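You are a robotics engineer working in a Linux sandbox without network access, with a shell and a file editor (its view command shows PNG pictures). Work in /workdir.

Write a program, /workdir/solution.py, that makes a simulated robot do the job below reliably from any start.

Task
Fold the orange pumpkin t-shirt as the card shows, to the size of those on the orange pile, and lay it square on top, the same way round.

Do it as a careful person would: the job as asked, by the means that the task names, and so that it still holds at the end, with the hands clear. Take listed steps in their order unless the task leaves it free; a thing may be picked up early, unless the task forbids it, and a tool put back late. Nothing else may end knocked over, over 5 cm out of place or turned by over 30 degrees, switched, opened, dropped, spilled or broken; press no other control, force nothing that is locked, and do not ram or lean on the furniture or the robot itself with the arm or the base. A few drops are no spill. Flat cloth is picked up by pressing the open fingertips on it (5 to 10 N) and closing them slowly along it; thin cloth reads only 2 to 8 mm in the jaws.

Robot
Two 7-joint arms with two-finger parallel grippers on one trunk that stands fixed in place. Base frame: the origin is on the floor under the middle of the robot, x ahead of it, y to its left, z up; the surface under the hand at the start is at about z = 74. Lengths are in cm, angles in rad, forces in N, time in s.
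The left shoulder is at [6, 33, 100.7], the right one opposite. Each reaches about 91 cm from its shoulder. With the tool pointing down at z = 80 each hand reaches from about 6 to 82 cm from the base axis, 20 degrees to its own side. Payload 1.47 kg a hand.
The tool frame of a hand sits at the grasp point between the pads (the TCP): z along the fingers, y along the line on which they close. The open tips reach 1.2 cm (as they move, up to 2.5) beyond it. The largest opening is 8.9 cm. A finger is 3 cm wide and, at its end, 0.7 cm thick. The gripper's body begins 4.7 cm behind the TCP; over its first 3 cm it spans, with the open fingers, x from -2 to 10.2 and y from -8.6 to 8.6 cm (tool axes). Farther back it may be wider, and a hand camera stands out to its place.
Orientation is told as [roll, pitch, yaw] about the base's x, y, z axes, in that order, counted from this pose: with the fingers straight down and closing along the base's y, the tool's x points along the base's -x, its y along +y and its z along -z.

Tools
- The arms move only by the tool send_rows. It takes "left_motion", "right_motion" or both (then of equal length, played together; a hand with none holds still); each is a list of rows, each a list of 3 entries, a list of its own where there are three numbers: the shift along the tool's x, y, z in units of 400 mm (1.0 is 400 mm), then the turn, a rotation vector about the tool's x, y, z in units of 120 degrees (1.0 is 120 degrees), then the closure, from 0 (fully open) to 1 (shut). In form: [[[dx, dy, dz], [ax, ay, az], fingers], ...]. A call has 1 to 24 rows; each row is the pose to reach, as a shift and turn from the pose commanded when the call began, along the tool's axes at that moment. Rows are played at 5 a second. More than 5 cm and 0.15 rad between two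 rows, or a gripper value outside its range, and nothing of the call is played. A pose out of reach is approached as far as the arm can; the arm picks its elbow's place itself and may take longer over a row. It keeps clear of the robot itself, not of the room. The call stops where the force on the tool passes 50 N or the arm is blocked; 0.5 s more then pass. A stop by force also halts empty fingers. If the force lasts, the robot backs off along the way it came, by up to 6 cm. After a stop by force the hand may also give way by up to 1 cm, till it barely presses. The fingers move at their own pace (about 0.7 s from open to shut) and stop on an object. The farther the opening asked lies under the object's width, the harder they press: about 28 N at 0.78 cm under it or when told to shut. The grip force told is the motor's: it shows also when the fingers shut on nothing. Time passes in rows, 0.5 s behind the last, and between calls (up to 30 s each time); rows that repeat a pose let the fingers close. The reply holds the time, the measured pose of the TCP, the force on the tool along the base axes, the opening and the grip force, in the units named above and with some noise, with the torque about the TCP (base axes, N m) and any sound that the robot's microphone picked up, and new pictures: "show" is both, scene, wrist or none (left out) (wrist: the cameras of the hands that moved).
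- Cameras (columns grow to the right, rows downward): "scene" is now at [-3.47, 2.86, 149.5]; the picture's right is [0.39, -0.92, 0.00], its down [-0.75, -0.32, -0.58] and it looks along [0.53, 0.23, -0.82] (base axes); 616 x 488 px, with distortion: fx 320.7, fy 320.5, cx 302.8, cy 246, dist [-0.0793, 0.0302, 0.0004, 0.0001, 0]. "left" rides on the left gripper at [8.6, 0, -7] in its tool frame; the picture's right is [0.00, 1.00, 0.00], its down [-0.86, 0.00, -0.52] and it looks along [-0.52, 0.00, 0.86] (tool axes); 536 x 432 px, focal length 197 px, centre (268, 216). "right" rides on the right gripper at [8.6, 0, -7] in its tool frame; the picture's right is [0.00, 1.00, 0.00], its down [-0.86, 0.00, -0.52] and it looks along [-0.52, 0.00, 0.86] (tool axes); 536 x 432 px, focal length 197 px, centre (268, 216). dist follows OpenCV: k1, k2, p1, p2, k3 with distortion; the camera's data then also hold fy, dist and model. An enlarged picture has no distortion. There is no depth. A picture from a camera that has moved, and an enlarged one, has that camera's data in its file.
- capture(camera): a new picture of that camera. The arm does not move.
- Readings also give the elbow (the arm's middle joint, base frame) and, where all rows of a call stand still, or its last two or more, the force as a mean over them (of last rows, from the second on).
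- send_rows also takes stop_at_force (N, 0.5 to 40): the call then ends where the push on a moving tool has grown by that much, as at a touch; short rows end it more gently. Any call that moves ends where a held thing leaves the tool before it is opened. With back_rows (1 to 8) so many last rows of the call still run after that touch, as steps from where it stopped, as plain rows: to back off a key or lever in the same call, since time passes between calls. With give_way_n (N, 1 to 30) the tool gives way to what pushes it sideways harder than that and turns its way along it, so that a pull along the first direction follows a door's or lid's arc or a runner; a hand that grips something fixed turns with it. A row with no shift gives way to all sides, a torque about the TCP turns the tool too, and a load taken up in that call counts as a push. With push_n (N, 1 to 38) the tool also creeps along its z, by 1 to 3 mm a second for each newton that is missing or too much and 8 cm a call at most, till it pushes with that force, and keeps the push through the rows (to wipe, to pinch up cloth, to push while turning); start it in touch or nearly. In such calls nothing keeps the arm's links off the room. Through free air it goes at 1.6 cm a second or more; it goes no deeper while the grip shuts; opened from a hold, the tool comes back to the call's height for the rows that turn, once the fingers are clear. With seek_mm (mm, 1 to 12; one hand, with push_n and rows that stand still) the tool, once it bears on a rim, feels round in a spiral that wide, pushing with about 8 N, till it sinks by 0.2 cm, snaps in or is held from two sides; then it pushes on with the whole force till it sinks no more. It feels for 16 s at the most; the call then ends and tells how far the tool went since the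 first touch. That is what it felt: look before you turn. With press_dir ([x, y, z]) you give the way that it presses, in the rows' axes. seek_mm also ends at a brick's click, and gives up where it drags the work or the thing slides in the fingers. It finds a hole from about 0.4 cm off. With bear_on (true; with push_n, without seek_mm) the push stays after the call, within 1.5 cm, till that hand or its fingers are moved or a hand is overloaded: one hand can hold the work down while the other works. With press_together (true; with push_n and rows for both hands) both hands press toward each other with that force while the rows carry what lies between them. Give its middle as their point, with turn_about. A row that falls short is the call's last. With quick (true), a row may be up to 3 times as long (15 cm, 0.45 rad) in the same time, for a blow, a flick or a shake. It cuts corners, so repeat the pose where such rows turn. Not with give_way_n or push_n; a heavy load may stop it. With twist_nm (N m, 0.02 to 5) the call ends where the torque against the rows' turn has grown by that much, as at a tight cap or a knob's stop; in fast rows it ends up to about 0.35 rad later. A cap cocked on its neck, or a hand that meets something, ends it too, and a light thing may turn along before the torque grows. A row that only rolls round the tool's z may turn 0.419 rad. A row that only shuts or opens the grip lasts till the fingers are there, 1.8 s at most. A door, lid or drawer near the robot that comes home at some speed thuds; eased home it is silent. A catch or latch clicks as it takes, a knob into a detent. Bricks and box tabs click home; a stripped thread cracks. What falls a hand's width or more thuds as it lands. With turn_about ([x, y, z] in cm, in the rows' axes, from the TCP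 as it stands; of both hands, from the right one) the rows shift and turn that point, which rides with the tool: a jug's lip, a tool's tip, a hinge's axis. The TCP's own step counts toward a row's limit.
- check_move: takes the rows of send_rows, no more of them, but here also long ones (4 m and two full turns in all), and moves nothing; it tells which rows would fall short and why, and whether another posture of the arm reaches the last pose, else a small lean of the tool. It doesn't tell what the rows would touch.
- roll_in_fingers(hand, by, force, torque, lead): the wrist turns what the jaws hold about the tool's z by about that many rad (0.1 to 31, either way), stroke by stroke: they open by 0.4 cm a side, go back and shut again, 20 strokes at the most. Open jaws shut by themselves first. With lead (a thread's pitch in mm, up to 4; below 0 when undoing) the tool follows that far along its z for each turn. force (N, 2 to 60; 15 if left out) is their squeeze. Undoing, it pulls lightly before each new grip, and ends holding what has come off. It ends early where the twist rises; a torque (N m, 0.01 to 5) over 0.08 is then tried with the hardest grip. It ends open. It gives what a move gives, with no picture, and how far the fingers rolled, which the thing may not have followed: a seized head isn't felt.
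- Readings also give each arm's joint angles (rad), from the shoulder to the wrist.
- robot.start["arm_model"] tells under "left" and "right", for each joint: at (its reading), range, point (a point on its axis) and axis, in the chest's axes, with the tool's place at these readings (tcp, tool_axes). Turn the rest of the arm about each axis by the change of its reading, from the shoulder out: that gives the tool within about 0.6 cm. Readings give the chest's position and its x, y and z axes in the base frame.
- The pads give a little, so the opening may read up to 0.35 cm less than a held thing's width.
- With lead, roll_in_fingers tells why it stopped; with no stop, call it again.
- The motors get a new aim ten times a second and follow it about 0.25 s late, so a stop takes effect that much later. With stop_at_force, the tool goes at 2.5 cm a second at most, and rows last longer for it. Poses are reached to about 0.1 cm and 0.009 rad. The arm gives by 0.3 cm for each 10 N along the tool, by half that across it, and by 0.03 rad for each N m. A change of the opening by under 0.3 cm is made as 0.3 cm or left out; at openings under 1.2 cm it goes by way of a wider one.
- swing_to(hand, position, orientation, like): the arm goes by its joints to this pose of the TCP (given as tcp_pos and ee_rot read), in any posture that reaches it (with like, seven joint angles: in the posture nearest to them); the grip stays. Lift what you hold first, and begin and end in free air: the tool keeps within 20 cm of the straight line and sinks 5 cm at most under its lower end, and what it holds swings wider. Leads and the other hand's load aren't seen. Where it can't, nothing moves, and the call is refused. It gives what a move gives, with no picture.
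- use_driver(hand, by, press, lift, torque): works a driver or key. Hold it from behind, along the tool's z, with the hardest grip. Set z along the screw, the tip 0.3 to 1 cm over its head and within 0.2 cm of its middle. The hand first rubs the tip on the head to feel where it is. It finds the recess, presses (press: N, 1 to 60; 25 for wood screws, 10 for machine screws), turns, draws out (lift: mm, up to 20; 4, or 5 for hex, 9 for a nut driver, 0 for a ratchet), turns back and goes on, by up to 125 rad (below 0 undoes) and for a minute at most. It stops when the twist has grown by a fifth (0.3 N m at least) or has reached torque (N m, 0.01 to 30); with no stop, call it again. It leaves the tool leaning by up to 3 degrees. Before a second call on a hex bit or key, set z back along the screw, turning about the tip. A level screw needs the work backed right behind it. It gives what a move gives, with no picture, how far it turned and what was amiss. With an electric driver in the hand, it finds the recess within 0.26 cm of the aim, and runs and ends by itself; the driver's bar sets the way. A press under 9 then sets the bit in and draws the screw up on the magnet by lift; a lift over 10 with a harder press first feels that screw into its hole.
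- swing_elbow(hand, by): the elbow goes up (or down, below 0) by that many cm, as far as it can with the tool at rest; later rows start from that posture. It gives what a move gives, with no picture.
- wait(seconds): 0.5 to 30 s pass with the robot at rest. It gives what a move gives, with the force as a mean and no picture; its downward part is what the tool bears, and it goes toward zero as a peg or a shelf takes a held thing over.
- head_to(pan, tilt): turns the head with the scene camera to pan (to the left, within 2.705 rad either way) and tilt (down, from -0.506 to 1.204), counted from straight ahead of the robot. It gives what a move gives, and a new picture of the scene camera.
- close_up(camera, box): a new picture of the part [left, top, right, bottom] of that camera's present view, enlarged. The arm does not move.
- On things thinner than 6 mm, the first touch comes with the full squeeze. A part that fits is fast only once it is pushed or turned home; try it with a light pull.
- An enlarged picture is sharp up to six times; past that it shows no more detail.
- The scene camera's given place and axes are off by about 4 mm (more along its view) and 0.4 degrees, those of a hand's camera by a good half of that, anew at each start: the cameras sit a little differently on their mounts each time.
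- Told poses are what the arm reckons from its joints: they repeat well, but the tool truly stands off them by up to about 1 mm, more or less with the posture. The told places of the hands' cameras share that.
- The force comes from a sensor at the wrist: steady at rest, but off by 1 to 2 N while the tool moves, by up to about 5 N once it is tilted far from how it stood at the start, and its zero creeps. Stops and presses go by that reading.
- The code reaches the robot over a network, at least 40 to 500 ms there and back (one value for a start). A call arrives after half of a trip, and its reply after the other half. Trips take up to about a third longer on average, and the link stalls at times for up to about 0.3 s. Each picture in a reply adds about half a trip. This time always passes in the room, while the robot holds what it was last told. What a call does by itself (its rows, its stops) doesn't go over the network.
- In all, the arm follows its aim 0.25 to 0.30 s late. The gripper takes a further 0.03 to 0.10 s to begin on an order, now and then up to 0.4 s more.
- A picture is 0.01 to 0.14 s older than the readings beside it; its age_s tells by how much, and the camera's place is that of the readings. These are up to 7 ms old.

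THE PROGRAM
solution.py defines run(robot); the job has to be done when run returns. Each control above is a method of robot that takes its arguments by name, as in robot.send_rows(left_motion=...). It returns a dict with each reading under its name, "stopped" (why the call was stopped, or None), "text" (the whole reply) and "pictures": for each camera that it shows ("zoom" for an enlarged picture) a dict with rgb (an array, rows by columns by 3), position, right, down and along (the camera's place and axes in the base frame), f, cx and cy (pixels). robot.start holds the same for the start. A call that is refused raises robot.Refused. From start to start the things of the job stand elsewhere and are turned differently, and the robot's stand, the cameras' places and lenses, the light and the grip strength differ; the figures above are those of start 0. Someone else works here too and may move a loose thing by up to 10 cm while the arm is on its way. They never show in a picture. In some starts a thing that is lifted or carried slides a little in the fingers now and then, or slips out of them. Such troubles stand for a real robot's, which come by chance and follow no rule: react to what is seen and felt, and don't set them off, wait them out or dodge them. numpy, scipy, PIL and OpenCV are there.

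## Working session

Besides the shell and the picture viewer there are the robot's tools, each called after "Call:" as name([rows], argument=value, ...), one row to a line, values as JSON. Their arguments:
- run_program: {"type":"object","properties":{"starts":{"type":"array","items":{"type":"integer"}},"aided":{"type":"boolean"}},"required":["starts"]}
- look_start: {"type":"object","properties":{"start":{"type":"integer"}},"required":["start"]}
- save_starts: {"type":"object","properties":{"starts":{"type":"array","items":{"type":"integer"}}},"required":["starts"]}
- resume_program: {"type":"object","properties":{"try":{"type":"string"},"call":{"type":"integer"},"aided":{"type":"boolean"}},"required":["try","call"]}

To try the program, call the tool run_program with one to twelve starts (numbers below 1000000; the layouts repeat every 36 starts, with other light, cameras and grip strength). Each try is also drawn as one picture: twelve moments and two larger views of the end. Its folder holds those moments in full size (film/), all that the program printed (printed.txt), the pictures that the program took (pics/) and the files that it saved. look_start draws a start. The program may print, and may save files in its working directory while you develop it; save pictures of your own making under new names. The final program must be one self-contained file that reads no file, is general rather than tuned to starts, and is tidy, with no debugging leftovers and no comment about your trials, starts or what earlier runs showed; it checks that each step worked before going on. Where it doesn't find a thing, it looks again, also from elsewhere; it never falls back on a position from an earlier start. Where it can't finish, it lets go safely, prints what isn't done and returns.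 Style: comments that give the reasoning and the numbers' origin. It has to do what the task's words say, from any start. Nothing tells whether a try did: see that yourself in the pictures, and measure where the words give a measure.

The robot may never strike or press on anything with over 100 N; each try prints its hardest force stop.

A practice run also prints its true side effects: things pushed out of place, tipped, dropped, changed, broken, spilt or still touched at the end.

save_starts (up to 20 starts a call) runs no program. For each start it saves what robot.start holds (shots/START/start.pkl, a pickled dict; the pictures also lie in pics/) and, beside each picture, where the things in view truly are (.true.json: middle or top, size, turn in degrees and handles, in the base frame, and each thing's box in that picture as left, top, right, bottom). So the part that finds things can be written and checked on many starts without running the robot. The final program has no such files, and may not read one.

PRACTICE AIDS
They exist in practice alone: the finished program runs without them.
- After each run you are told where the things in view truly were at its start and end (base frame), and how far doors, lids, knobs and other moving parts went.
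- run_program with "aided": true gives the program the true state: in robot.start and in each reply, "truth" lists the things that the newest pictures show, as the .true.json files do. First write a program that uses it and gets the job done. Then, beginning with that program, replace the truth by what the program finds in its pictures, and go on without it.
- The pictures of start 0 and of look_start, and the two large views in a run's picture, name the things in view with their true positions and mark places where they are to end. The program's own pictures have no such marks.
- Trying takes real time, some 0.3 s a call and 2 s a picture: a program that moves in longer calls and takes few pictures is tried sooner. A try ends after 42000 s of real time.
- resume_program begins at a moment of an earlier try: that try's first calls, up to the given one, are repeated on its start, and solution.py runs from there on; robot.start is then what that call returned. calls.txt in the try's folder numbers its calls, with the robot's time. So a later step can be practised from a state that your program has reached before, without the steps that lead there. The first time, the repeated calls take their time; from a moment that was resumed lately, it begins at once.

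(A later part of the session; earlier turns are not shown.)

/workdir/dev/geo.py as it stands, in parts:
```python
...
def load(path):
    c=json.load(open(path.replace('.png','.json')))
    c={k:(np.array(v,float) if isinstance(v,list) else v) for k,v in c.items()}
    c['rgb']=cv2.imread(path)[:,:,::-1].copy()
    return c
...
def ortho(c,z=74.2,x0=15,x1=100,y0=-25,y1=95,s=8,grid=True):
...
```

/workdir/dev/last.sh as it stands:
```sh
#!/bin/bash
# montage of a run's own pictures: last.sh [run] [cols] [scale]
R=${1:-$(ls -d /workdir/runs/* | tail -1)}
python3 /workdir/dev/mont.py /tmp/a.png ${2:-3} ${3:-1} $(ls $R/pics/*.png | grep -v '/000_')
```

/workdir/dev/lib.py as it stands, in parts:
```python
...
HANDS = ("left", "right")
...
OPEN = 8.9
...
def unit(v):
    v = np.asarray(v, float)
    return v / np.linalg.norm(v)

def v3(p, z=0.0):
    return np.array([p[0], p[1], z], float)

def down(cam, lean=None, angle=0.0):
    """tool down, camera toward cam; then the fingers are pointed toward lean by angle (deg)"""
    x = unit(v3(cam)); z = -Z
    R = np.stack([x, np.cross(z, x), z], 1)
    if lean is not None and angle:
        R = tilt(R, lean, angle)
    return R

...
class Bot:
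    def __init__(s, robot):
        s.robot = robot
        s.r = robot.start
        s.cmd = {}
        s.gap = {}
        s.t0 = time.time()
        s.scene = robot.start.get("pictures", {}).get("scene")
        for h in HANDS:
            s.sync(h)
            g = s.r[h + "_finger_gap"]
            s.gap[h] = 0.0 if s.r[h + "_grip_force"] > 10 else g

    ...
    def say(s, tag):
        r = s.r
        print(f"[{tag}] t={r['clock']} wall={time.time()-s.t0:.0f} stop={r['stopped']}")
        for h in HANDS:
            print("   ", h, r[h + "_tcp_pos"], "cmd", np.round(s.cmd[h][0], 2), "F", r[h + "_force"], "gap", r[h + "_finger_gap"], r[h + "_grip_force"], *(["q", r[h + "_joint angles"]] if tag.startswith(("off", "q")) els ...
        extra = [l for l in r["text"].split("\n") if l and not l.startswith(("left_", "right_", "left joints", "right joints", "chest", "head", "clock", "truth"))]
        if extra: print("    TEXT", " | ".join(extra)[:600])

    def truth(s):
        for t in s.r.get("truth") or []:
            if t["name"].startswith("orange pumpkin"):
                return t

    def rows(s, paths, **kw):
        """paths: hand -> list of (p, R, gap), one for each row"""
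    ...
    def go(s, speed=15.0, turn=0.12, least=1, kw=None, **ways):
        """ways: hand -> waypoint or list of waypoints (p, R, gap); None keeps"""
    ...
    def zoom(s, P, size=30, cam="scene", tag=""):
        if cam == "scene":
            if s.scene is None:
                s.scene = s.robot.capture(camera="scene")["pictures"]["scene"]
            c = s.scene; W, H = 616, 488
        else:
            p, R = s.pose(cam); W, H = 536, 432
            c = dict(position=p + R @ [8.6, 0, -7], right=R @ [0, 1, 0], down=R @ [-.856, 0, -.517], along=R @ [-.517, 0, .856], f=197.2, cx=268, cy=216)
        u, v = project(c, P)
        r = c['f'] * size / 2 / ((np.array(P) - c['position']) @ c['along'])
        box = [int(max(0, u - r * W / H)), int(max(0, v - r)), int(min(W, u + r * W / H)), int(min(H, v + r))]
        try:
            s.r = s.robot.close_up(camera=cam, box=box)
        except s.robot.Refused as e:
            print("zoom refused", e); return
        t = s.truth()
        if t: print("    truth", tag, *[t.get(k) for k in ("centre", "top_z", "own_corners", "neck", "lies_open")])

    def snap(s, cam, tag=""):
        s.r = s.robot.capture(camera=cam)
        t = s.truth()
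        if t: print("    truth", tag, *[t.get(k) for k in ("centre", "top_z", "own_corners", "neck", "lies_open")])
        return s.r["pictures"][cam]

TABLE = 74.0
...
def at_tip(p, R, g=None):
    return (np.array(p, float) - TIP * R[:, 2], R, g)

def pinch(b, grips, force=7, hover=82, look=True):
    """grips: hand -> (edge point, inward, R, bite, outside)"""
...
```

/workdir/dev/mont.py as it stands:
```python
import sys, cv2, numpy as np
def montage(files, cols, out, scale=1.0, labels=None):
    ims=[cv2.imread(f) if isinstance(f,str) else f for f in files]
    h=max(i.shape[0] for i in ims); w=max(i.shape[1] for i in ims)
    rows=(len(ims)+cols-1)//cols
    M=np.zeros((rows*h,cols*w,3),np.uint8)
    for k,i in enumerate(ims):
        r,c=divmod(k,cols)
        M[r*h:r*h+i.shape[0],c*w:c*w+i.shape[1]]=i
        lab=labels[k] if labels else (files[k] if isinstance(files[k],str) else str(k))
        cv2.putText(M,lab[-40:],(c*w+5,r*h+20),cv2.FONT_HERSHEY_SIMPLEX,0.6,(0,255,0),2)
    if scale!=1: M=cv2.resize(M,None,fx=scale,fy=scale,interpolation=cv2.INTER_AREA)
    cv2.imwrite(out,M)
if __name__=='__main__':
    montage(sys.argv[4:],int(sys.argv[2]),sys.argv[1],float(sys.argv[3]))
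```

View /tmp/a.png

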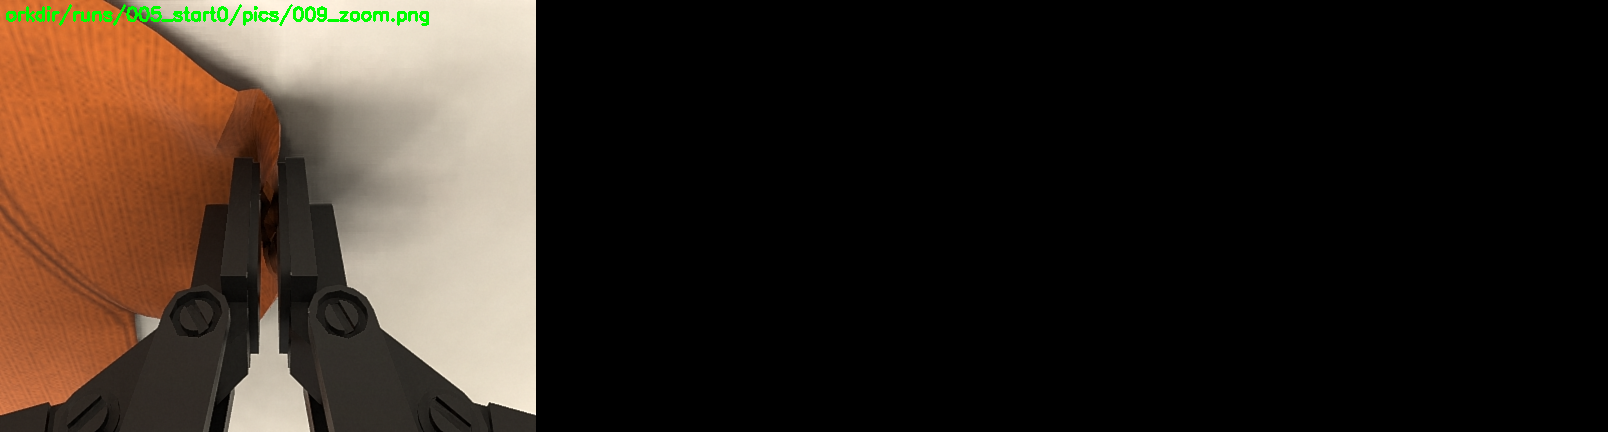

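```bash
cd /workdir && python3 - <<'E'
s=open('dev/lib.py').read()
s=s.replace("s.r = s.robot.close_up(camera=cam, box=box)","s.r = {**s.r, **s.robot.close_up(camera=cam, box=box)}")
s=s.replace("s.r = s.robot.capture(camera=cam)","s.r = {**s.r, **s.robot.capture(camera=cam)}")
s=s.replace("        s.r = robot.start\n","        s.r = robot.start\n        if 'left_tcp_pos' not in s.r: s.r = {**s.r, **robot.wait(seconds=0.5)}\n")
open('dev/lib.py','w').write(s)
E
sed -i 's/cv2.putText(M,lab\[-40:\]/cv2.putText(M,lab.replace("\/workdir\/","").replace("runs\/","").replace("pics\/","")[-40:]/' dev/mont.py
cat dev/lib.py dev/e3.py > solution.py
```

```text
(no output)
```

Call:
run_program(starts=[0], aided=true)

```text
start 0: the program ran to its end; ended at 29 s after 21 calls; force stops 0; side effects: none; picture: runs/006_start0/film.png
truly, at the start (base frame, cm): orange pumpkin t-shirt middle [53.3, 29.8, 74.2], its own corners (two of the hem, then the upper outer ends) [[32.2, 44.1, 74.2], [33.4, 14.0, 74.2], [64.2, 7.2, 74.3], [62.5, 53.2, 74.3]], the middle of its top edge [71.3, 30.5, 74.2], 100% lying open; fudge bar middle [44.5, -12.5, 75.1], turned -4.0 degrees; folded pumpkin t-shirt middle [45.6, 66.3, 77.0], turned -87.0 degrees; folded pumpkin t-shirt middle [45.2, 65.6, 75.0], turned -90.0 degrees; orange treat box left inner wall middle [45.0, -24.2, 74.1], turned to 0.0 degrees (shut 90.0, open 0.0)
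truly, at the end (base frame, cm): orange pumpkin t-shirt middle [46.3, 17.2, 74.4], its own corners (two of the hem, then the upper outer ends) [[51.6, -6.7, 74.3], [27.6, 4.9, 72.3], [31.8, 35.5, 75.0], [69.1, 17.0, 74.2]], the middle of its top edge [52.4, 32.8, 75.1], 94% lying open; fudge bar middle [44.5, -12.5, 75.1], turned -4.0 degrees; folded pumpkin t-shirt middle [45.6, 66.3, 77.0], turned -87.0 degrees; folded pumpkin t-shirt middle [45.2, 65.6, 75.0], turned -90.0 degrees; orange treat box left inner wall middle [45.0, -24.2, 74.1], turned to 0.0 degrees (shut 90.0, open 0.0); orange treat box left front ear middle [37.4, -30.2, 74.1], turned to -0.0 degrees (shut 90.0, open 0.0); orange treat box left wall top middle [45.0, -26.9, 74.1], turned to 0.0 degrees (shut 90.0, open 0.0)
truly, parts that move: orange treat box left inner wall turns from 90 (shut) to 0 (open) degrees: 0 at the start, 0 to 0 on the way, 0 at the end; orange treat box left wall top turns from 90 (shut) to 0 (open) degrees: 0 at the start, 0 to 0 on the way, 0 at the end; orange treat box left front ear turns from 90 (shut) to 0 (open) degrees: -0 at the start, -0 to -0 on the way, -0 at the end; orange treat box left outer wall turns from 90 (shut) to 0 (open) degrees: -0 at the start, -0 to -0 on the way, -0 at the end; orange treat box left back ear turns from 90 (shut) to 0 (open) degrees: 0 at the start, 0 to 0 on the way, 0 at the end; orange treat box front wall turns from 90 (shut) to 0 (open) degrees: 0 at the start, 0 to 0 on the way, 0 at the end; orange treat box left lid wing turns from 90 (shut) to 0 (open) degrees: 0 at the start, 0 to 0 on the way, 0 at the end; orange treat box back wall turns from 90 (shut) to 0 (open) degrees: -0 at the start, -0 to -0 on the way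, -0 at the end
] F [-0.1, -1.0, 6.1] gap 0.44 6.2
    right [35.49, 16.94, 76.71] cmd [35.49 16.94 76.71] F [0.6, -2.0, 7.6] gap 0.48 7.5
    truth  [53.4, 29.3, 74.2] 75.9 [[32.5, 43.7, 74.2], [33.4, 16.7, 74.3], [64.1, 9.8, 75.1], [62.7, 52.5, 74.2]] [71.3, 29.7, 74.2] 1.0
    truth  [53.4, 29.3, 74.2] 75.9 [[32.5, 43.7, 74.2], [33.4, 16.7, 74.3], [64.1, 9.8, 75.1], [62.7, 52.5, 74.2]] [71.3, 29.7, 74.2] 1.0
[q top] t=19.0 wall=89 stop=None
    left [71.9, 15.55, 120.79] cmd [ 71.62  15.42 121.33] F [-0.1, 0.1, 0.1] gap 0.4 5.8 q [-0.213, 0.291, 0.545, 1.321, -0.047, 0.888, 1.414]
    right [60.54, -7.96, 113.13] cmd [ 60.63  -8.15 113.43] F [-0.1, -0.6, -0.2] gap 0.48 6.2 q [0.674, 0.127, -0.049, 1.623, -0.674, 1.11, -0.29]
    truth  [70.0, 6.3, 98.2] 120.1 [[64.7, -13.1, 84.4], [61.2, -10.4, 111.4], [73.7, 17.1, 119.5], [71.6, 14.6, 75.1]] [80.8, 17.0, 97.1] 0.16
[q laid] t=24.0 wall=131 stop=None
    left [33.17, 33.48, 77.94] cmd [33.3  33.29 78.02] F [0.1, -0.2, 0.0] gap 0.4 5.2 q [-0.457, -0.265, 0.524, 2.936, 0.284, 0.459, 0.925]
    right [29.29, 6.34, 77.64] cmd [29.47  6.38 78.02] F [0.1, 0.0, -0.1] gap 0.44 5.9 q [0.822, 0.298, 0.211, 2.288, -0.122, 0.569, -0.012]
    truth  [46.4, 17.3, 74.5] 77.0 [[51.6, -6.7, 74.4], [28.6, 4.5, 75.2], [34.0, 35.5, 76.2], [69.1, 17.0, 74.2]] [52.4, 32.8, 75.1] 0.92
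    truth  [46.4, 17.3, 74.5] 77.0 [[51.6, -6.7, 74.4], [28.6, 4.5, 75.2], [34.0, 35.5, 76.2], [69.1, 17.0, 74.2]] [52.4, 32.8, 75.1] 0.92
    truth  [46.4, 17.3, 74.5] 77.0 [[51.6, -6.7, 74.4], [28.6, 4.5, 75.2], [34.0, 35.5, 76.2], [69.1, 17.0, 74.2]] [52.4, 32.8, 75.1] 0.92
[open] t=25.9 wall=144 stop=None
    left [32.66, 33.7, 77.86] cmd [32.84 33.5  78.02] F [-0.3, 0.1, -0.1] gap 4.0 0.0
    right [28.84, 6.54, 77.63] cmd [29.02  6.6  78.02] F [0.4, 0.0, -0.2] gap 3.96 0.1
    truth  [46.3, 17.2, 74.4] 76.8 [[51.6, -6.7, 74.3], [27.6, 5.0, 72.2], [32.1, 35.3, 75.6], [69.1, 17.0, 74.2]] [52.4, 32.8, 75.1] 0.94
    truth  [46.3, 17.2, 74.4] 76.8 [[51.6, -6.7, 74.3], [27.5, 4.9, 72.3], [32.1, 35.3, 75.6], [69.1, 17.0, 74.2]] [52.4, 32.8, 75.1] 0.94
    truth  [46.3, 17.2, 74.4] 76.7 [[51.6, -6.7, 74.3], [27.6, 4.9, 72.3], [31.8, 35.5, 75.0], [69.1, 17.0, 74.2]] [52.4, 32.8, 75.1] 0.94
    truth  [46.3, 17.2, 74.4] 76.7 [[51.6, -6.7, 74.3], [27.6, 4.9, 72.3], [31.8, 35.5, 75.0], [69.1, 17.0, 74.2]] [52.4, 32.8, 75.1] 0.94
    truth  [46.3, 17.2, 74.4] 76.7 [[51.6, -6.7, 74.3], [27.6, 4.9, 72.3], [31.8, 35.5, 75.0], [69.1, 17.0, 74.2]] [52.4, 32.8, 75.1] 0.94
```

```bash
cd /workdir; dev/last.sh "" 4 0.8
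```

```text
(no output)
```

View /tmp/a.png

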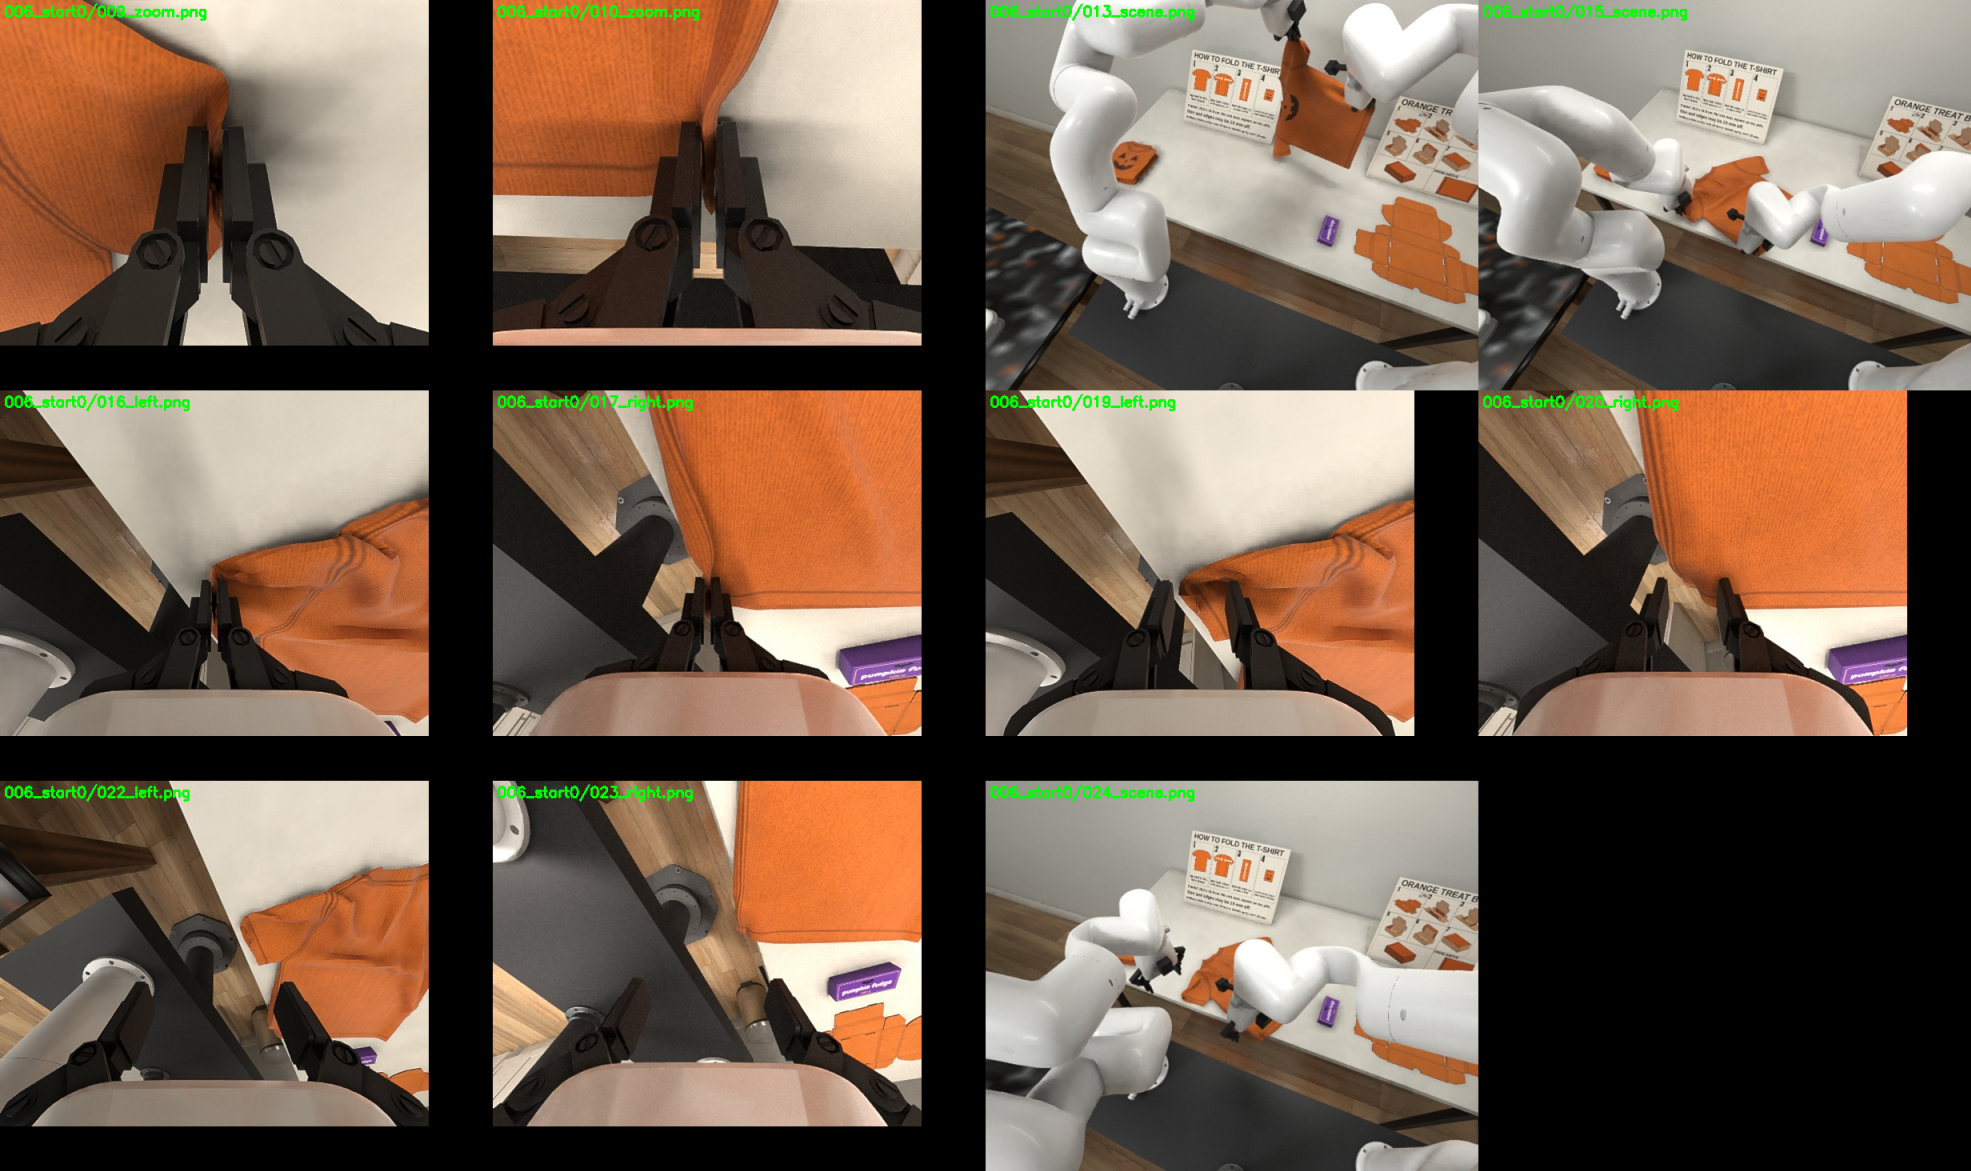

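```bash
cd /workdir && cat >> dev/lib.py <<'E'

def look_pose(P, cam, height=45):
    R = down(cam, cam, 12)
    return (v3(P, TABLE + height) - R @ [8.6, 0, -7], R, OPEN)

def drag(b, h, p, d, R, gap=6, force=3, z=77.2):
    b.go(**{h: [(v3(p, 83), R, gap), (v3(p, z), R, gap)]}, speed=22)
    b.go(**{h: (None, None, None)}, least=4, kw=dict(push_n=force))
    b.say("drag pressed")
    b.go(**{h: (b.cmd[h][0] + v3(d), None, None)}, speed=6, kw=dict(push_n=force))
    b.say("dragged")
    b.go(**{h: (v3(b.cmd[h][0], 84), None, None)}, speed=15)
E
cat > dev/e4.py <<'E'

def run(robot):
    b = Bot(robot)
    th = np.radians(65); U = np.array([np.cos(th), np.sin(th), 0]); N = np.cross(Z, U)
    b.go(left=look_pose([48, 17], U), right=([35, -22, 95], None, None), speed=24)
    b.snap("left")
    drag(b, "left", v3([52.4, 32.8]) - 2.5 * U, 5 * U, down(U), gap=8.9, z=76.2)
    b.go(left=look_pose([48, 17], U), speed=24)
    b.snap("left")
    b.say("end")
E
cat dev/lib.py dev/e4.py > solution.py
cat > dev/top.py <<'E'
import sys,glob
sys.path.insert(0,'/workdir/dev')
from geo import *; from mont import montage
# top.py run x0 x1 y0 y1 scale z cols [names]
R=sorted(glob.glob('/workdir/runs/'+sys.argv[1]+'*'))[-1]
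x0,x1,y0,y1,s,z=map(float,sys.argv[2:8]); cols=int(sys.argv[8])
fs=[f for f in sorted(glob.glob(R+'/pics/*.png')) if '/000_' not in f]
if sys.argv[9:]: fs=[fs[int(i)] for i in sys.argv[9:]]
montage([ortho(load(f),z,x0,x1,y0,y1,s) for f in fs],cols,'/tmp/b.png',labels=fs)
E
```

```text
(no output)
```

Call:
resume_program(try="006_start0", call=18, aided=true)

```text
start 0: the program ran to its end; ended at 41 s after 8 calls; force stops 0; side effects: none; picture: runs/007_start0/film.png
truly, at the start (base frame, cm): orange pumpkin t-shirt middle [53.3, 29.8, 74.2], its own corners (two of the hem, then the upper outer ends) [[32.2, 44.1, 74.2], [33.4, 14.0, 74.2], [64.2, 7.2, 74.3], [62.5, 53.2, 74.3]], the middle of its top edge [71.3, 30.5, 74.2], 100% lying open; fudge bar middle [44.5, -12.5, 75.1], turned -4.0 degrees; folded pumpkin t-shirt middle [45.6, 66.3, 77.0], turned -87.0 degrees; folded pumpkin t-shirt middle [45.2, 65.6, 75.0], turned -90.0 degrees; orange treat box left inner wall middle [45.0, -24.2, 74.1], turned to 0.0 degrees (shut 90.0, open 0.0)
truly, at the end (base frame, cm): orange pumpkin t-shirt middle [48.1, 20.9, 74.4], its own corners (two of the hem, then the upper outer ends) [[53.5, -3.2, 74.7], [28.2, 7.8, 74.2], [32.6, 38.2, 75.0], [70.9, 21.0, 74.2]], the middle of its top edge [54.5, 37.3, 74.6], 97% lying open; orange treat box left front ear middle [37.4, -30.2, 74.1], turned to -0.0 degrees (shut 90.0, open 0.0); orange treat box left inner wall middle [45.0, -24.2, 74.1], turned to 0.0 degrees (shut 90.0, open 0.0); orange treat box left wall top middle [45.0, -26.9, 74.1], turned to 0.0 degrees (shut 90.0, open 0.0); fudge bar middle [44.5, -12.5, 75.1], turned -4.0 degrees; orange treat box left outer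 wall middle [45.0, -29.7, 74.1], turned to -0.0 degrees (shut 90.0, open 0.0); orange treat box front wall middle [37.3, -41.0, 74.1], turned to 0.0 degrees (shut 90.0, open 0.0); orange treat box left back ear middle [52.6, -30.2, 74.1], turned to 0.0 degrees (shut 90.0, open 0.0); orange treat box middle [45.0, -41.0, 74.1], turned -90.0 degrees; orange treat box back wall middle [52.7, -41.0, 74.1], turned to -0.0 degrees (shut 90.0, open 0.0); orange treat box left lid wing middle [60.4, -31.5, 74.1], turned to 0.0 degrees (shut 90.0, open 0.0); orange treat box right front ear middle [37.4, -51.8, 74.1], turned to -0.0 degrees (shut 90.0, open 0.0); orange treat box lid middle [60.2, -41.0, 74.1], turned to -0.0 degrees (shut 90.0, open 0.0); orange treat box right outer wall middle [45.0, -52.3, 74.1], turned to -0.0 degrees (shut 90.0, open 0.0); orange treat box right back ear middle [52.6, -51.8, 74.1], turned to 0.0 degrees (shut 90.0, open 0.0); orange treat box right wall top middle [45.0, -55.1, 74.1], turned to 0.0 degrees (shut 90.0, open 0.0)
truly, parts that move: orange treat box left inner wall turns from 90 (shut) to 0 (open) degrees: 0 at the start, 0 to 0 on the way, 0 at the end; orange treat box left wall top turns from 90 (shut) to 0 (open) degrees: 0 at the start, 0 to 0 on the way, 0 at the end; orange treat box left front ear turns from 90 (shut) to 0 (open) degrees: -0 at the start, -0 to -0 on the way, -0 at the end; orange treat box left outer wall turns from 90 (shut) to 0 (open) degrees: -0 at the start, -0 to -0 on the way, -0 at the end; orange treat box left back ear turns from 90 (shut) to 0 (open) degrees: 0 at the start, 0 to 0 on the way, 0 at the end; orange treat box front wall turns from 90 (shut) to 0 (open) degrees: 0 at the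 start, 0 to 0 on the way, 0 at the end; orange treat box left lid wing turns from 90 (shut) to 0 (open) degrees: 0 at the start, 0 to 0 on the way, 0 at the end; orange treat box back wall turns from 90 (shut) to 0 (open) degrees: -0 at the start, -0 to -0 on the way, -0 at the end
    truth  [46.3, 17.2, 74.4] 76.7 [[51.6, -6.7, 74.3], [27.6, 4.9, 72.3], [31.8, 35.5, 75.0], [69.1, 17.0, 74.2]] [52.4, 32.8, 75.1] 0.94
[drag pressed] t=35.6 wall=13 stop=None
    left [51.24, 30.57, 75.55] cmd [51.24 30.57 75.55] F [-0.6, 0.0, 1.7] gap 8.89 1.1
    right [35.05, -21.91, 95.08] cmd [ 35. -22.  95.] F [-0.1, -0.1, 0.1] gap 8.89 0.0
[dragged] t=37.3 wall=24 stop=None
    left [53.41, 35.11, 75.52] cmd [53.41 35.11 75.52] F [-0.3, -0.7, 2.8] gap 8.89 1.2
    right [35.05, -21.92, 95.08] cmd [ 35. -22.  95.] F [0.4, -0.1, -0.3] gap 8.89 0.0
    truth  [48.1, 20.9, 74.4] 76.3 [[53.5, -3.2, 74.7], [28.2, 7.8, 74.2], [32.6, 38.2, 75.0], [70.9, 21.0, 74.2]] [54.5, 37.3, 74.6] 0.97
[end] t=40.8 wall=30 stop=None
    left [45.03, 10.8, 110.28] cmd [ 45.06  10.7  110.36] F [0.3, 0.6, 0.0] gap 8.84 0.2
    right [35.06, -21.9, 95.08] cmd [ 35. -22.  95.] F [0.1, 0.1, -0.2] gap 8.89 0.1
    TEXT taken
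```

```bash
cd /workdir; ls $(ls -d runs/* | tail -1)/pics; python3 dev/top.py "" 20 82 -18 50 13 74.3 2 -2 -1
```

```text
026_left.json
026_left.png
033_left.json
033_left.png
```

View /tmp/b.png

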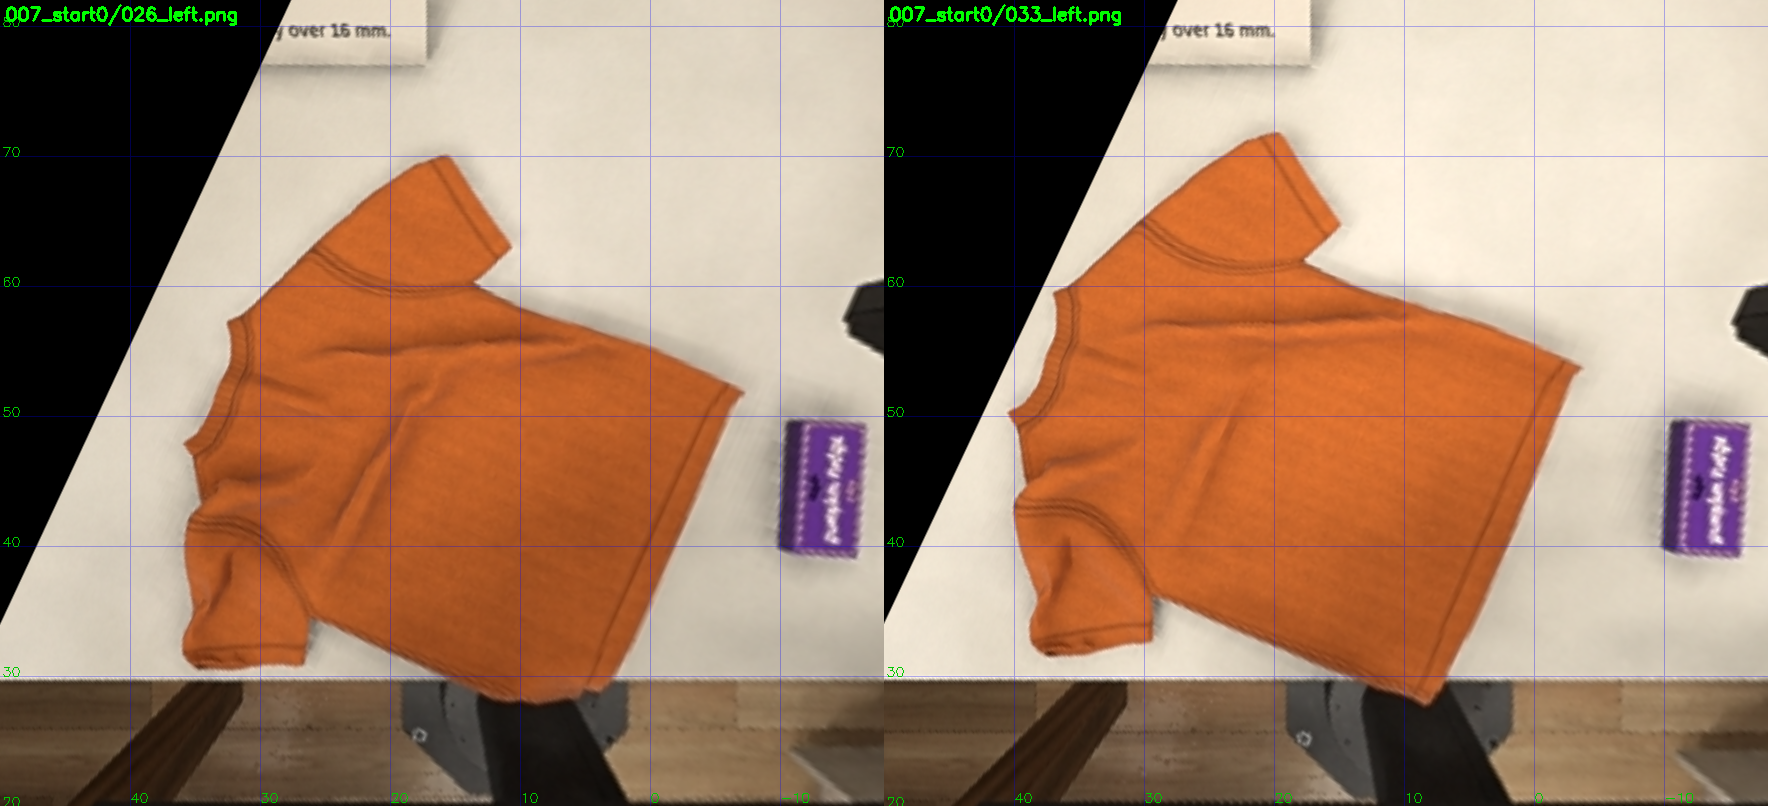

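```bash
cd /workdir && cat >> dev/lib.py <<'E'

def drag2(b, d, gap=4, force=4, z=77.2):
    b.go(**{h: [(v3(p, 84), R, gap), (v3(p, z), R, gap)] for h, (p, w, R) in d.items()}, speed=22)
    b.go(**{h: (None, None, None) for h in d}, least=4, kw=dict(push_n=force))
    b.say("drag pressed")
    b.go(**{h: (b.cmd[h][0] + v3(w), None, None) for h, (p, w, R) in d.items()}, speed=4, kw=dict(push_n=force))
    b.say("dragged")
    b.go(**{h: (v3(b.cmd[h][0], 84), None, None) for h in d}, speed=15)
E
cat > dev/e4.py <<'E'

def run(robot):
    b = Bot(robot)
    th = np.radians(65); U = np.array([np.cos(th), np.sin(th), 0]); N = np.cross(Z, U)
    R = down(U)
    def look():
        b.go(left=look_pose([50, 20], U), right=([35, -22, 95], None, None), speed=24)
        b.snap("left")
    d = unit([-15, 35])
    drag2(b, dict(left=([35, 31.5], 3 * unit(d + N[:2]), R), right=([48.5, -3], -2 * d, R)))
    look()
    c = np.array(b.truth()["own_corners"])
    d = unit(c[3] - c[1])
    drag2(b, dict(left=(c[3] - 4.5 * d - U, 3 * d, R), right=(c[1] + 6 * d, -1 * d, R)))
    look()
    c = np.array(b.truth()["own_corners"]); n = np.array(b.truth()["neck"])
    drag2(b, dict(left=(n - 2 * U, 2 * U, R), right=((c[0] + c[1]) / 2 + 2 * U, -1 * U, R)), gap=8.9, z=76.1)
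    look()
    b.say("end")
E
cat dev/lib.py dev/e4.py > solution.py
```

```text
(no output)
```

Call:
resume_program(try="006_start0", call=18, aided=true)

```text
start 0: the program ran to its end; ended at 59 s after 18 calls; force stops 0; side effects: none; picture: runs/008_start0/film.png
truly, at the start (base frame, cm): orange pumpkin t-shirt middle [53.3, 29.8, 74.2], its own corners (two of the hem, then the upper outer ends) [[32.2, 44.1, 74.2], [33.4, 14.0, 74.2], [64.2, 7.2, 74.3], [62.5, 53.2, 74.3]], the middle of its top edge [71.3, 30.5, 74.2], 100% lying open; fudge bar middle [44.5, -12.5, 75.1], turned -4.0 degrees; folded pumpkin t-shirt middle [45.6, 66.3, 77.0], turned -87.0 degrees; folded pumpkin t-shirt middle [45.2, 65.6, 75.0], turned -90.0 degrees; orange treat box left inner wall middle [45.0, -24.2, 74.1], turned to 0.0 degrees (shut 90.0, open 0.0)
truly, at the end (base frame, cm): orange pumpkin t-shirt middle [47.6, 17.3, 74.3], its own corners (two of the hem, then the upper outer ends) [[52.9, -6.5, 74.2], [27.5, 4.2, 73.6], [30.5, 34.5, 74.4], [71.2, 18.1, 74.4]], the middle of its top edge [53.9, 33.7, 74.2], 99% lying open; orange treat box left front ear middle [37.4, -30.2, 74.1], turned to -0.0 degrees (shut 90.0, open 0.0); orange treat box left inner wall middle [45.0, -24.2, 74.1], turned to 0.0 degrees (shut 90.0, open 0.0); orange treat box left wall top middle [45.0, -26.9, 74.1], turned to 0.0 degrees (shut 90.0, open 0.0); fudge bar middle [44.5, -12.5, 75.1], turned -4.0 degrees; orange treat box left outer wall middle [45.0, -29.7, 74.1], turned to -0.0 degrees (shut 90.0, open 0.0); orange treat box front wall middle [37.3, -41.0, 74.1], turned to 0.0 degrees (shut 90.0, open 0.0); orange treat box left back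 ear middle [52.6, -30.2, 74.1], turned to 0.0 degrees (shut 90.0, open 0.0); orange treat box middle [45.0, -41.0, 74.1], turned -90.0 degrees; orange treat box back wall middle [52.7, -41.0, 74.1], turned to -0.0 degrees (shut 90.0, open 0.0); orange treat box left lid wing middle [60.4, -31.5, 74.1], turned to 0.0 degrees (shut 90.0, open 0.0); orange treat box right front ear middle [37.4, -51.8, 74.1], turned to -0.0 degrees (shut 90.0, open 0.0); orange treat box lid middle [60.2, -41.0, 74.1], turned to -0.0 degrees (shut 90.0, open 0.0); orange treat box right outer wall middle [45.0, -52.3, 74.1], turned to -0.0 degrees (shut 90.0, open 0.0); orange treat box right wall top middle [45.0, -55.1, 74.1], turned to 0.0 degrees (shut 90.0, open 0.0); orange treat box right back ear middle [52.6, -51.8, 74.1], turned to 0.0 degrees (shut 90.0, open 0.0)
truly, parts that move: orange treat box left inner wall turns from 90 (shut) to 0 (open) degrees: 0 at the start, 0 to 0 on the way, 0 at the end; orange treat box left front ear turns from 90 (shut) to 0 (open) degrees: -0 at the start, -0 to -0 on the way, -0 at the end; orange treat box left wall top turns from 90 (shut) to 0 (open) degrees: 0 at the start, 0 to 0 on the way, 0 at the end; orange treat box left outer wall turns from 90 (shut) to 0 (open) degrees: -0 at the start, -0 to -0 on the way, -0 at the end; orange treat box left back ear turns from 90 (shut) to 0 (open) degrees: 0 at the start, 0 to 0 on the way, 0 at the end; orange treat box back wall turns from 90 (shut) to 0 (open) degrees: -0 at the start, -0 to -0 on the way, -0 at the end; orange treat box front wall turns from 90 (shut) to 0 (open) degrees: 0 at the start, 0 to 0 on the way, 0 at the end; orange treat box right front ear turns from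 90 (shut) to 0 (open) degrees: -0 at the start, -0 to -0 on the way, -0 at the end
[drag pressed] t=32.8 wall=13 stop=None
    left [35.02, 31.47, 76.68] cmd [35.02 31.47 76.68] F [-1.7, 0.2, 5.4] gap 4.05 0.5
    right [48.59, -2.99, 76.68] cmd [48.59 -2.99 76.68] F [-0.4, -0.2, 3.4] gap 3.96 0.4
[dragged] t=34.3 wall=26 stop=None
    left [33.03, 33.55, 76.67] cmd [33.03 33.55 76.67] F [1.0, -2.0, 3.2] gap 4.05 0.6
    right [49.26, -4.52, 76.72] cmd [49.26 -4.52 76.72] F [-0.5, 2.5, 3.1] gap 3.96 0.3
    truth  [46.4, 16.8, 74.3] 75.9 [[52.0, -7.6, 74.2], [27.7, 4.5, 73.7], [29.8, 34.7, 74.5], [69.1, 17.0, 74.2]] [52.4, 33.1, 74.2] 0.95
[drag pressed] t=42.4 wall=50 stop=None
    left [64.23, 14.84, 76.68] cmd [64.23 14.84 76.68] F [-0.5, 0.1, 4.4] gap 4.0 0.0
    right [33.53, 6.02, 76.68] cmd [33.53  6.02 76.68] F [-0.9, -0.2, 4.0] gap 4.0 0.4
[dragged] t=43.8 wall=63 stop=None
    left [67.07, 15.61, 76.65] cmd [67.07 15.61 76.65] F [-1.7, -0.5, 4.4] gap 4.05 0.6
    right [32.71, 5.82, 76.68] cmd [32.71  5.82 76.68] F [1.9, 0.2, 3.8] gap 4.0 0.1
    truth  [47.6, 17.2, 74.3] 75.7 [[53.0, -6.4, 74.2], [27.6, 4.3, 73.6], [30.5, 34.9, 74.6], [71.5, 18.0, 74.3]] [53.5, 33.2, 74.2] 0.98
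[drag pressed] t=53.0 wall=91 stop=None
    left [52.7, 31.48, 75.49] cmd [52.7  31.48 75.49] F [-1.1, 0.0, 4.1] gap 8.89 0.2
    right [40.98, 0.63, 75.51] cmd [40.98  0.63 75.51] F [-0.1, -0.7, 3.5] gap 8.89 1.5
[dragged] t=54.2 wall=101 stop=None
    left [53.49, 33.11, 75.49] cmd [53.49 33.11 75.49] F [-1.8, -2.2, 4.5] gap 8.89 0.2
    right [40.72, -0.1, 75.5] cmd [40.72 -0.1  75.5 ] F [1.3, 2.3, 3.7] gap 8.89 0.9
    truth  [47.6, 17.3, 74.3] 75.5 [[52.9, -6.5, 74.2], [27.5, 4.2, 73.6], [30.5, 34.5, 74.4], [71.2, 18.1, 74.4]] [53.9, 33.7, 74.2] 0.99
[end] t=58.5 wall=111 stop=None
    left [47.2, 14.03, 110.15] cmd [ 47.06  13.7  110.36] F [-0.2, 0.2, 0.1] gap 8.89 0.1
    right [34.83, -22.1, 94.73] cmd [ 35. -22.  95.] F [0.5, 0.0, 0.3] gap 8.84 0.0
    TEXT taken
```

```bash
cd /workdir; python3 dev/top.py "" 22 80 -14 46 11 74.3 3
```

```text
(no output)
```

View /tmp/b.png

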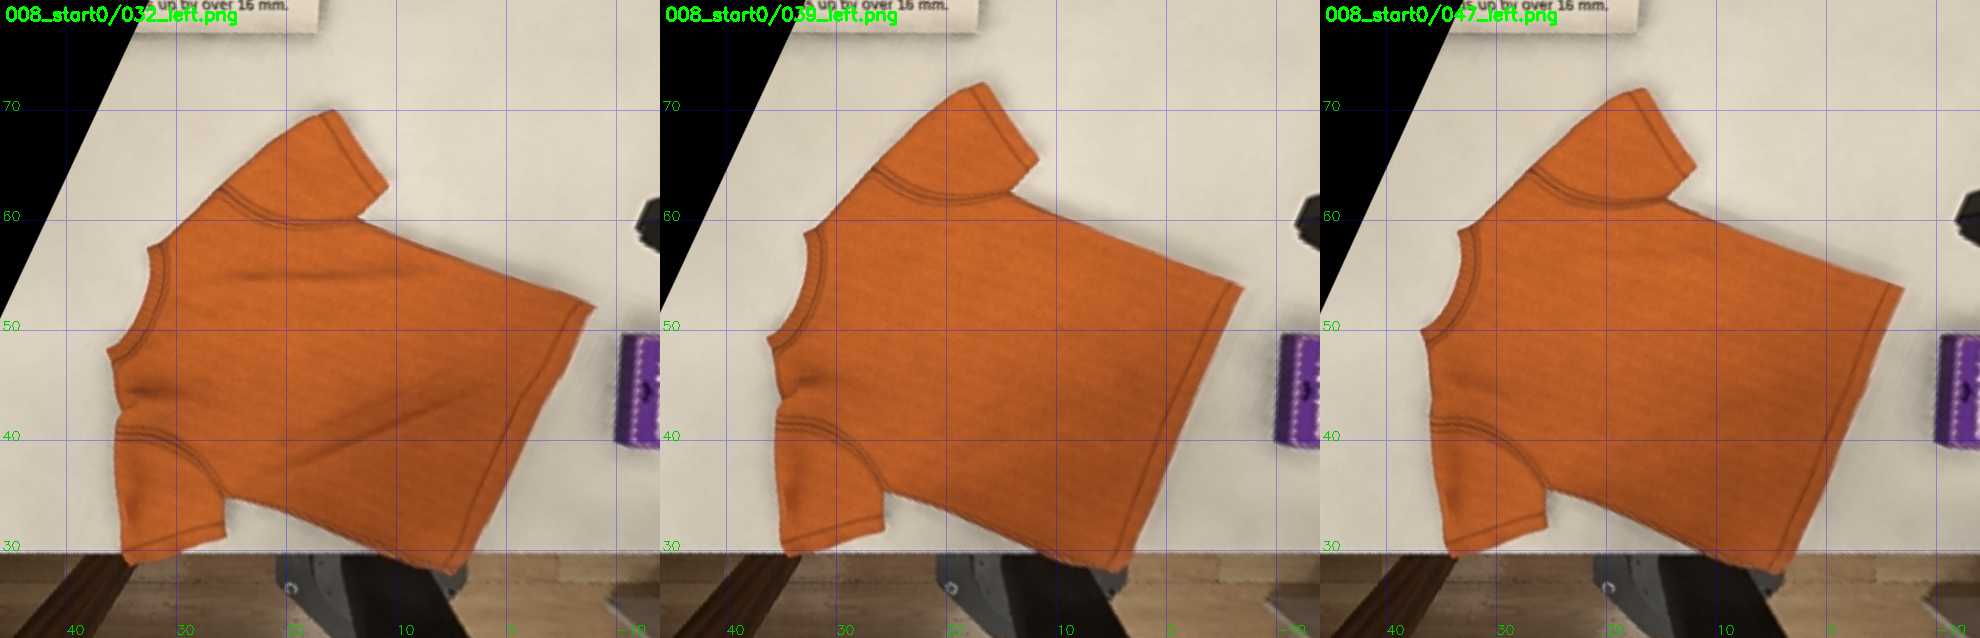

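```bash
cd /workdir && tail -4 runs/008_start0/calls.txt && cat >> dev/lib.py <<'E'

def side_fold(b, O, U, out, eL, eR, wL=8.4, wR=8.0, biteL=3.0, biteR=2.3):
    """out: unit vector from the middle line to the side that is folded"""
    R = down(U)
    pinch(b, dict(left=(eL, -out, R, biteL, 1.0), right=(eR, -out, R, biteR, 0.7)), look=False)
    p0 = {h: v3(b.cmd[h][0]) for h in HANDS}
    w = dict(left=wL, right=wR)
    r = {h: (p0[h] - O) @ out - w[h] - 0.35 for h in HANDS}
    print("radii", r)
    paths = {h: [] for h in HANDS}
    n = 14
    for t in np.arange(1, n + 1) / n:
        a = np.pi * t
        for h in HANDS:
            p = p0[h] - out * r[h] * (1 - np.cos(a)) + Z * (TABLE + 0.3 + 1.0 * t + 0.8 * r[h] * np.sin(a))
            paths[h].append(at_tip(p, down(U, out, 30 * t), 0))
    b.rows(paths)
    b.say("folded")
    b.snap("left"); b.snap("right")
    Rr = b.cmd["left"][1]
    side = unit(-out - Rr[:, 2] * (-out @ Rr[:, 2]))
    b.go(**{h: (b.cmd[h][0] + 1.3 * side, None, 3) for h in HANDS}, least=3)
    b.go(**{h: [(b.cmd[h][0] - 4 * out, None, 3), (b.cmd[h][0] - 5 * out + 6 * Z, None, 3)] for h in HANDS}, speed=10)
E
cat > dev/e4.py <<'E'

def run(robot):
    b = Bot(robot)
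    th = np.radians(69); U = np.array([np.cos(th), np.sin(th), 0]); N = np.cross(Z, U)
    O = v3([40.5, -1.3])
    def look():
        b.go(left=look_pose([50, 20], U), right=([35, -22, 95], down(U), None), speed=24)
        b.snap("left")
    side_fold(b, O, U, -N, v3([70.6, 15.9]), v3([53.5, -6.8]) + 2 * U)
    look()
E
cat dev/lib.py dev/e4.py > solution.py
```

```text
33 54.2 s send_rows
34 55.6 s send_rows
35 58.5 s send_rows
36 58.6 s capture
```

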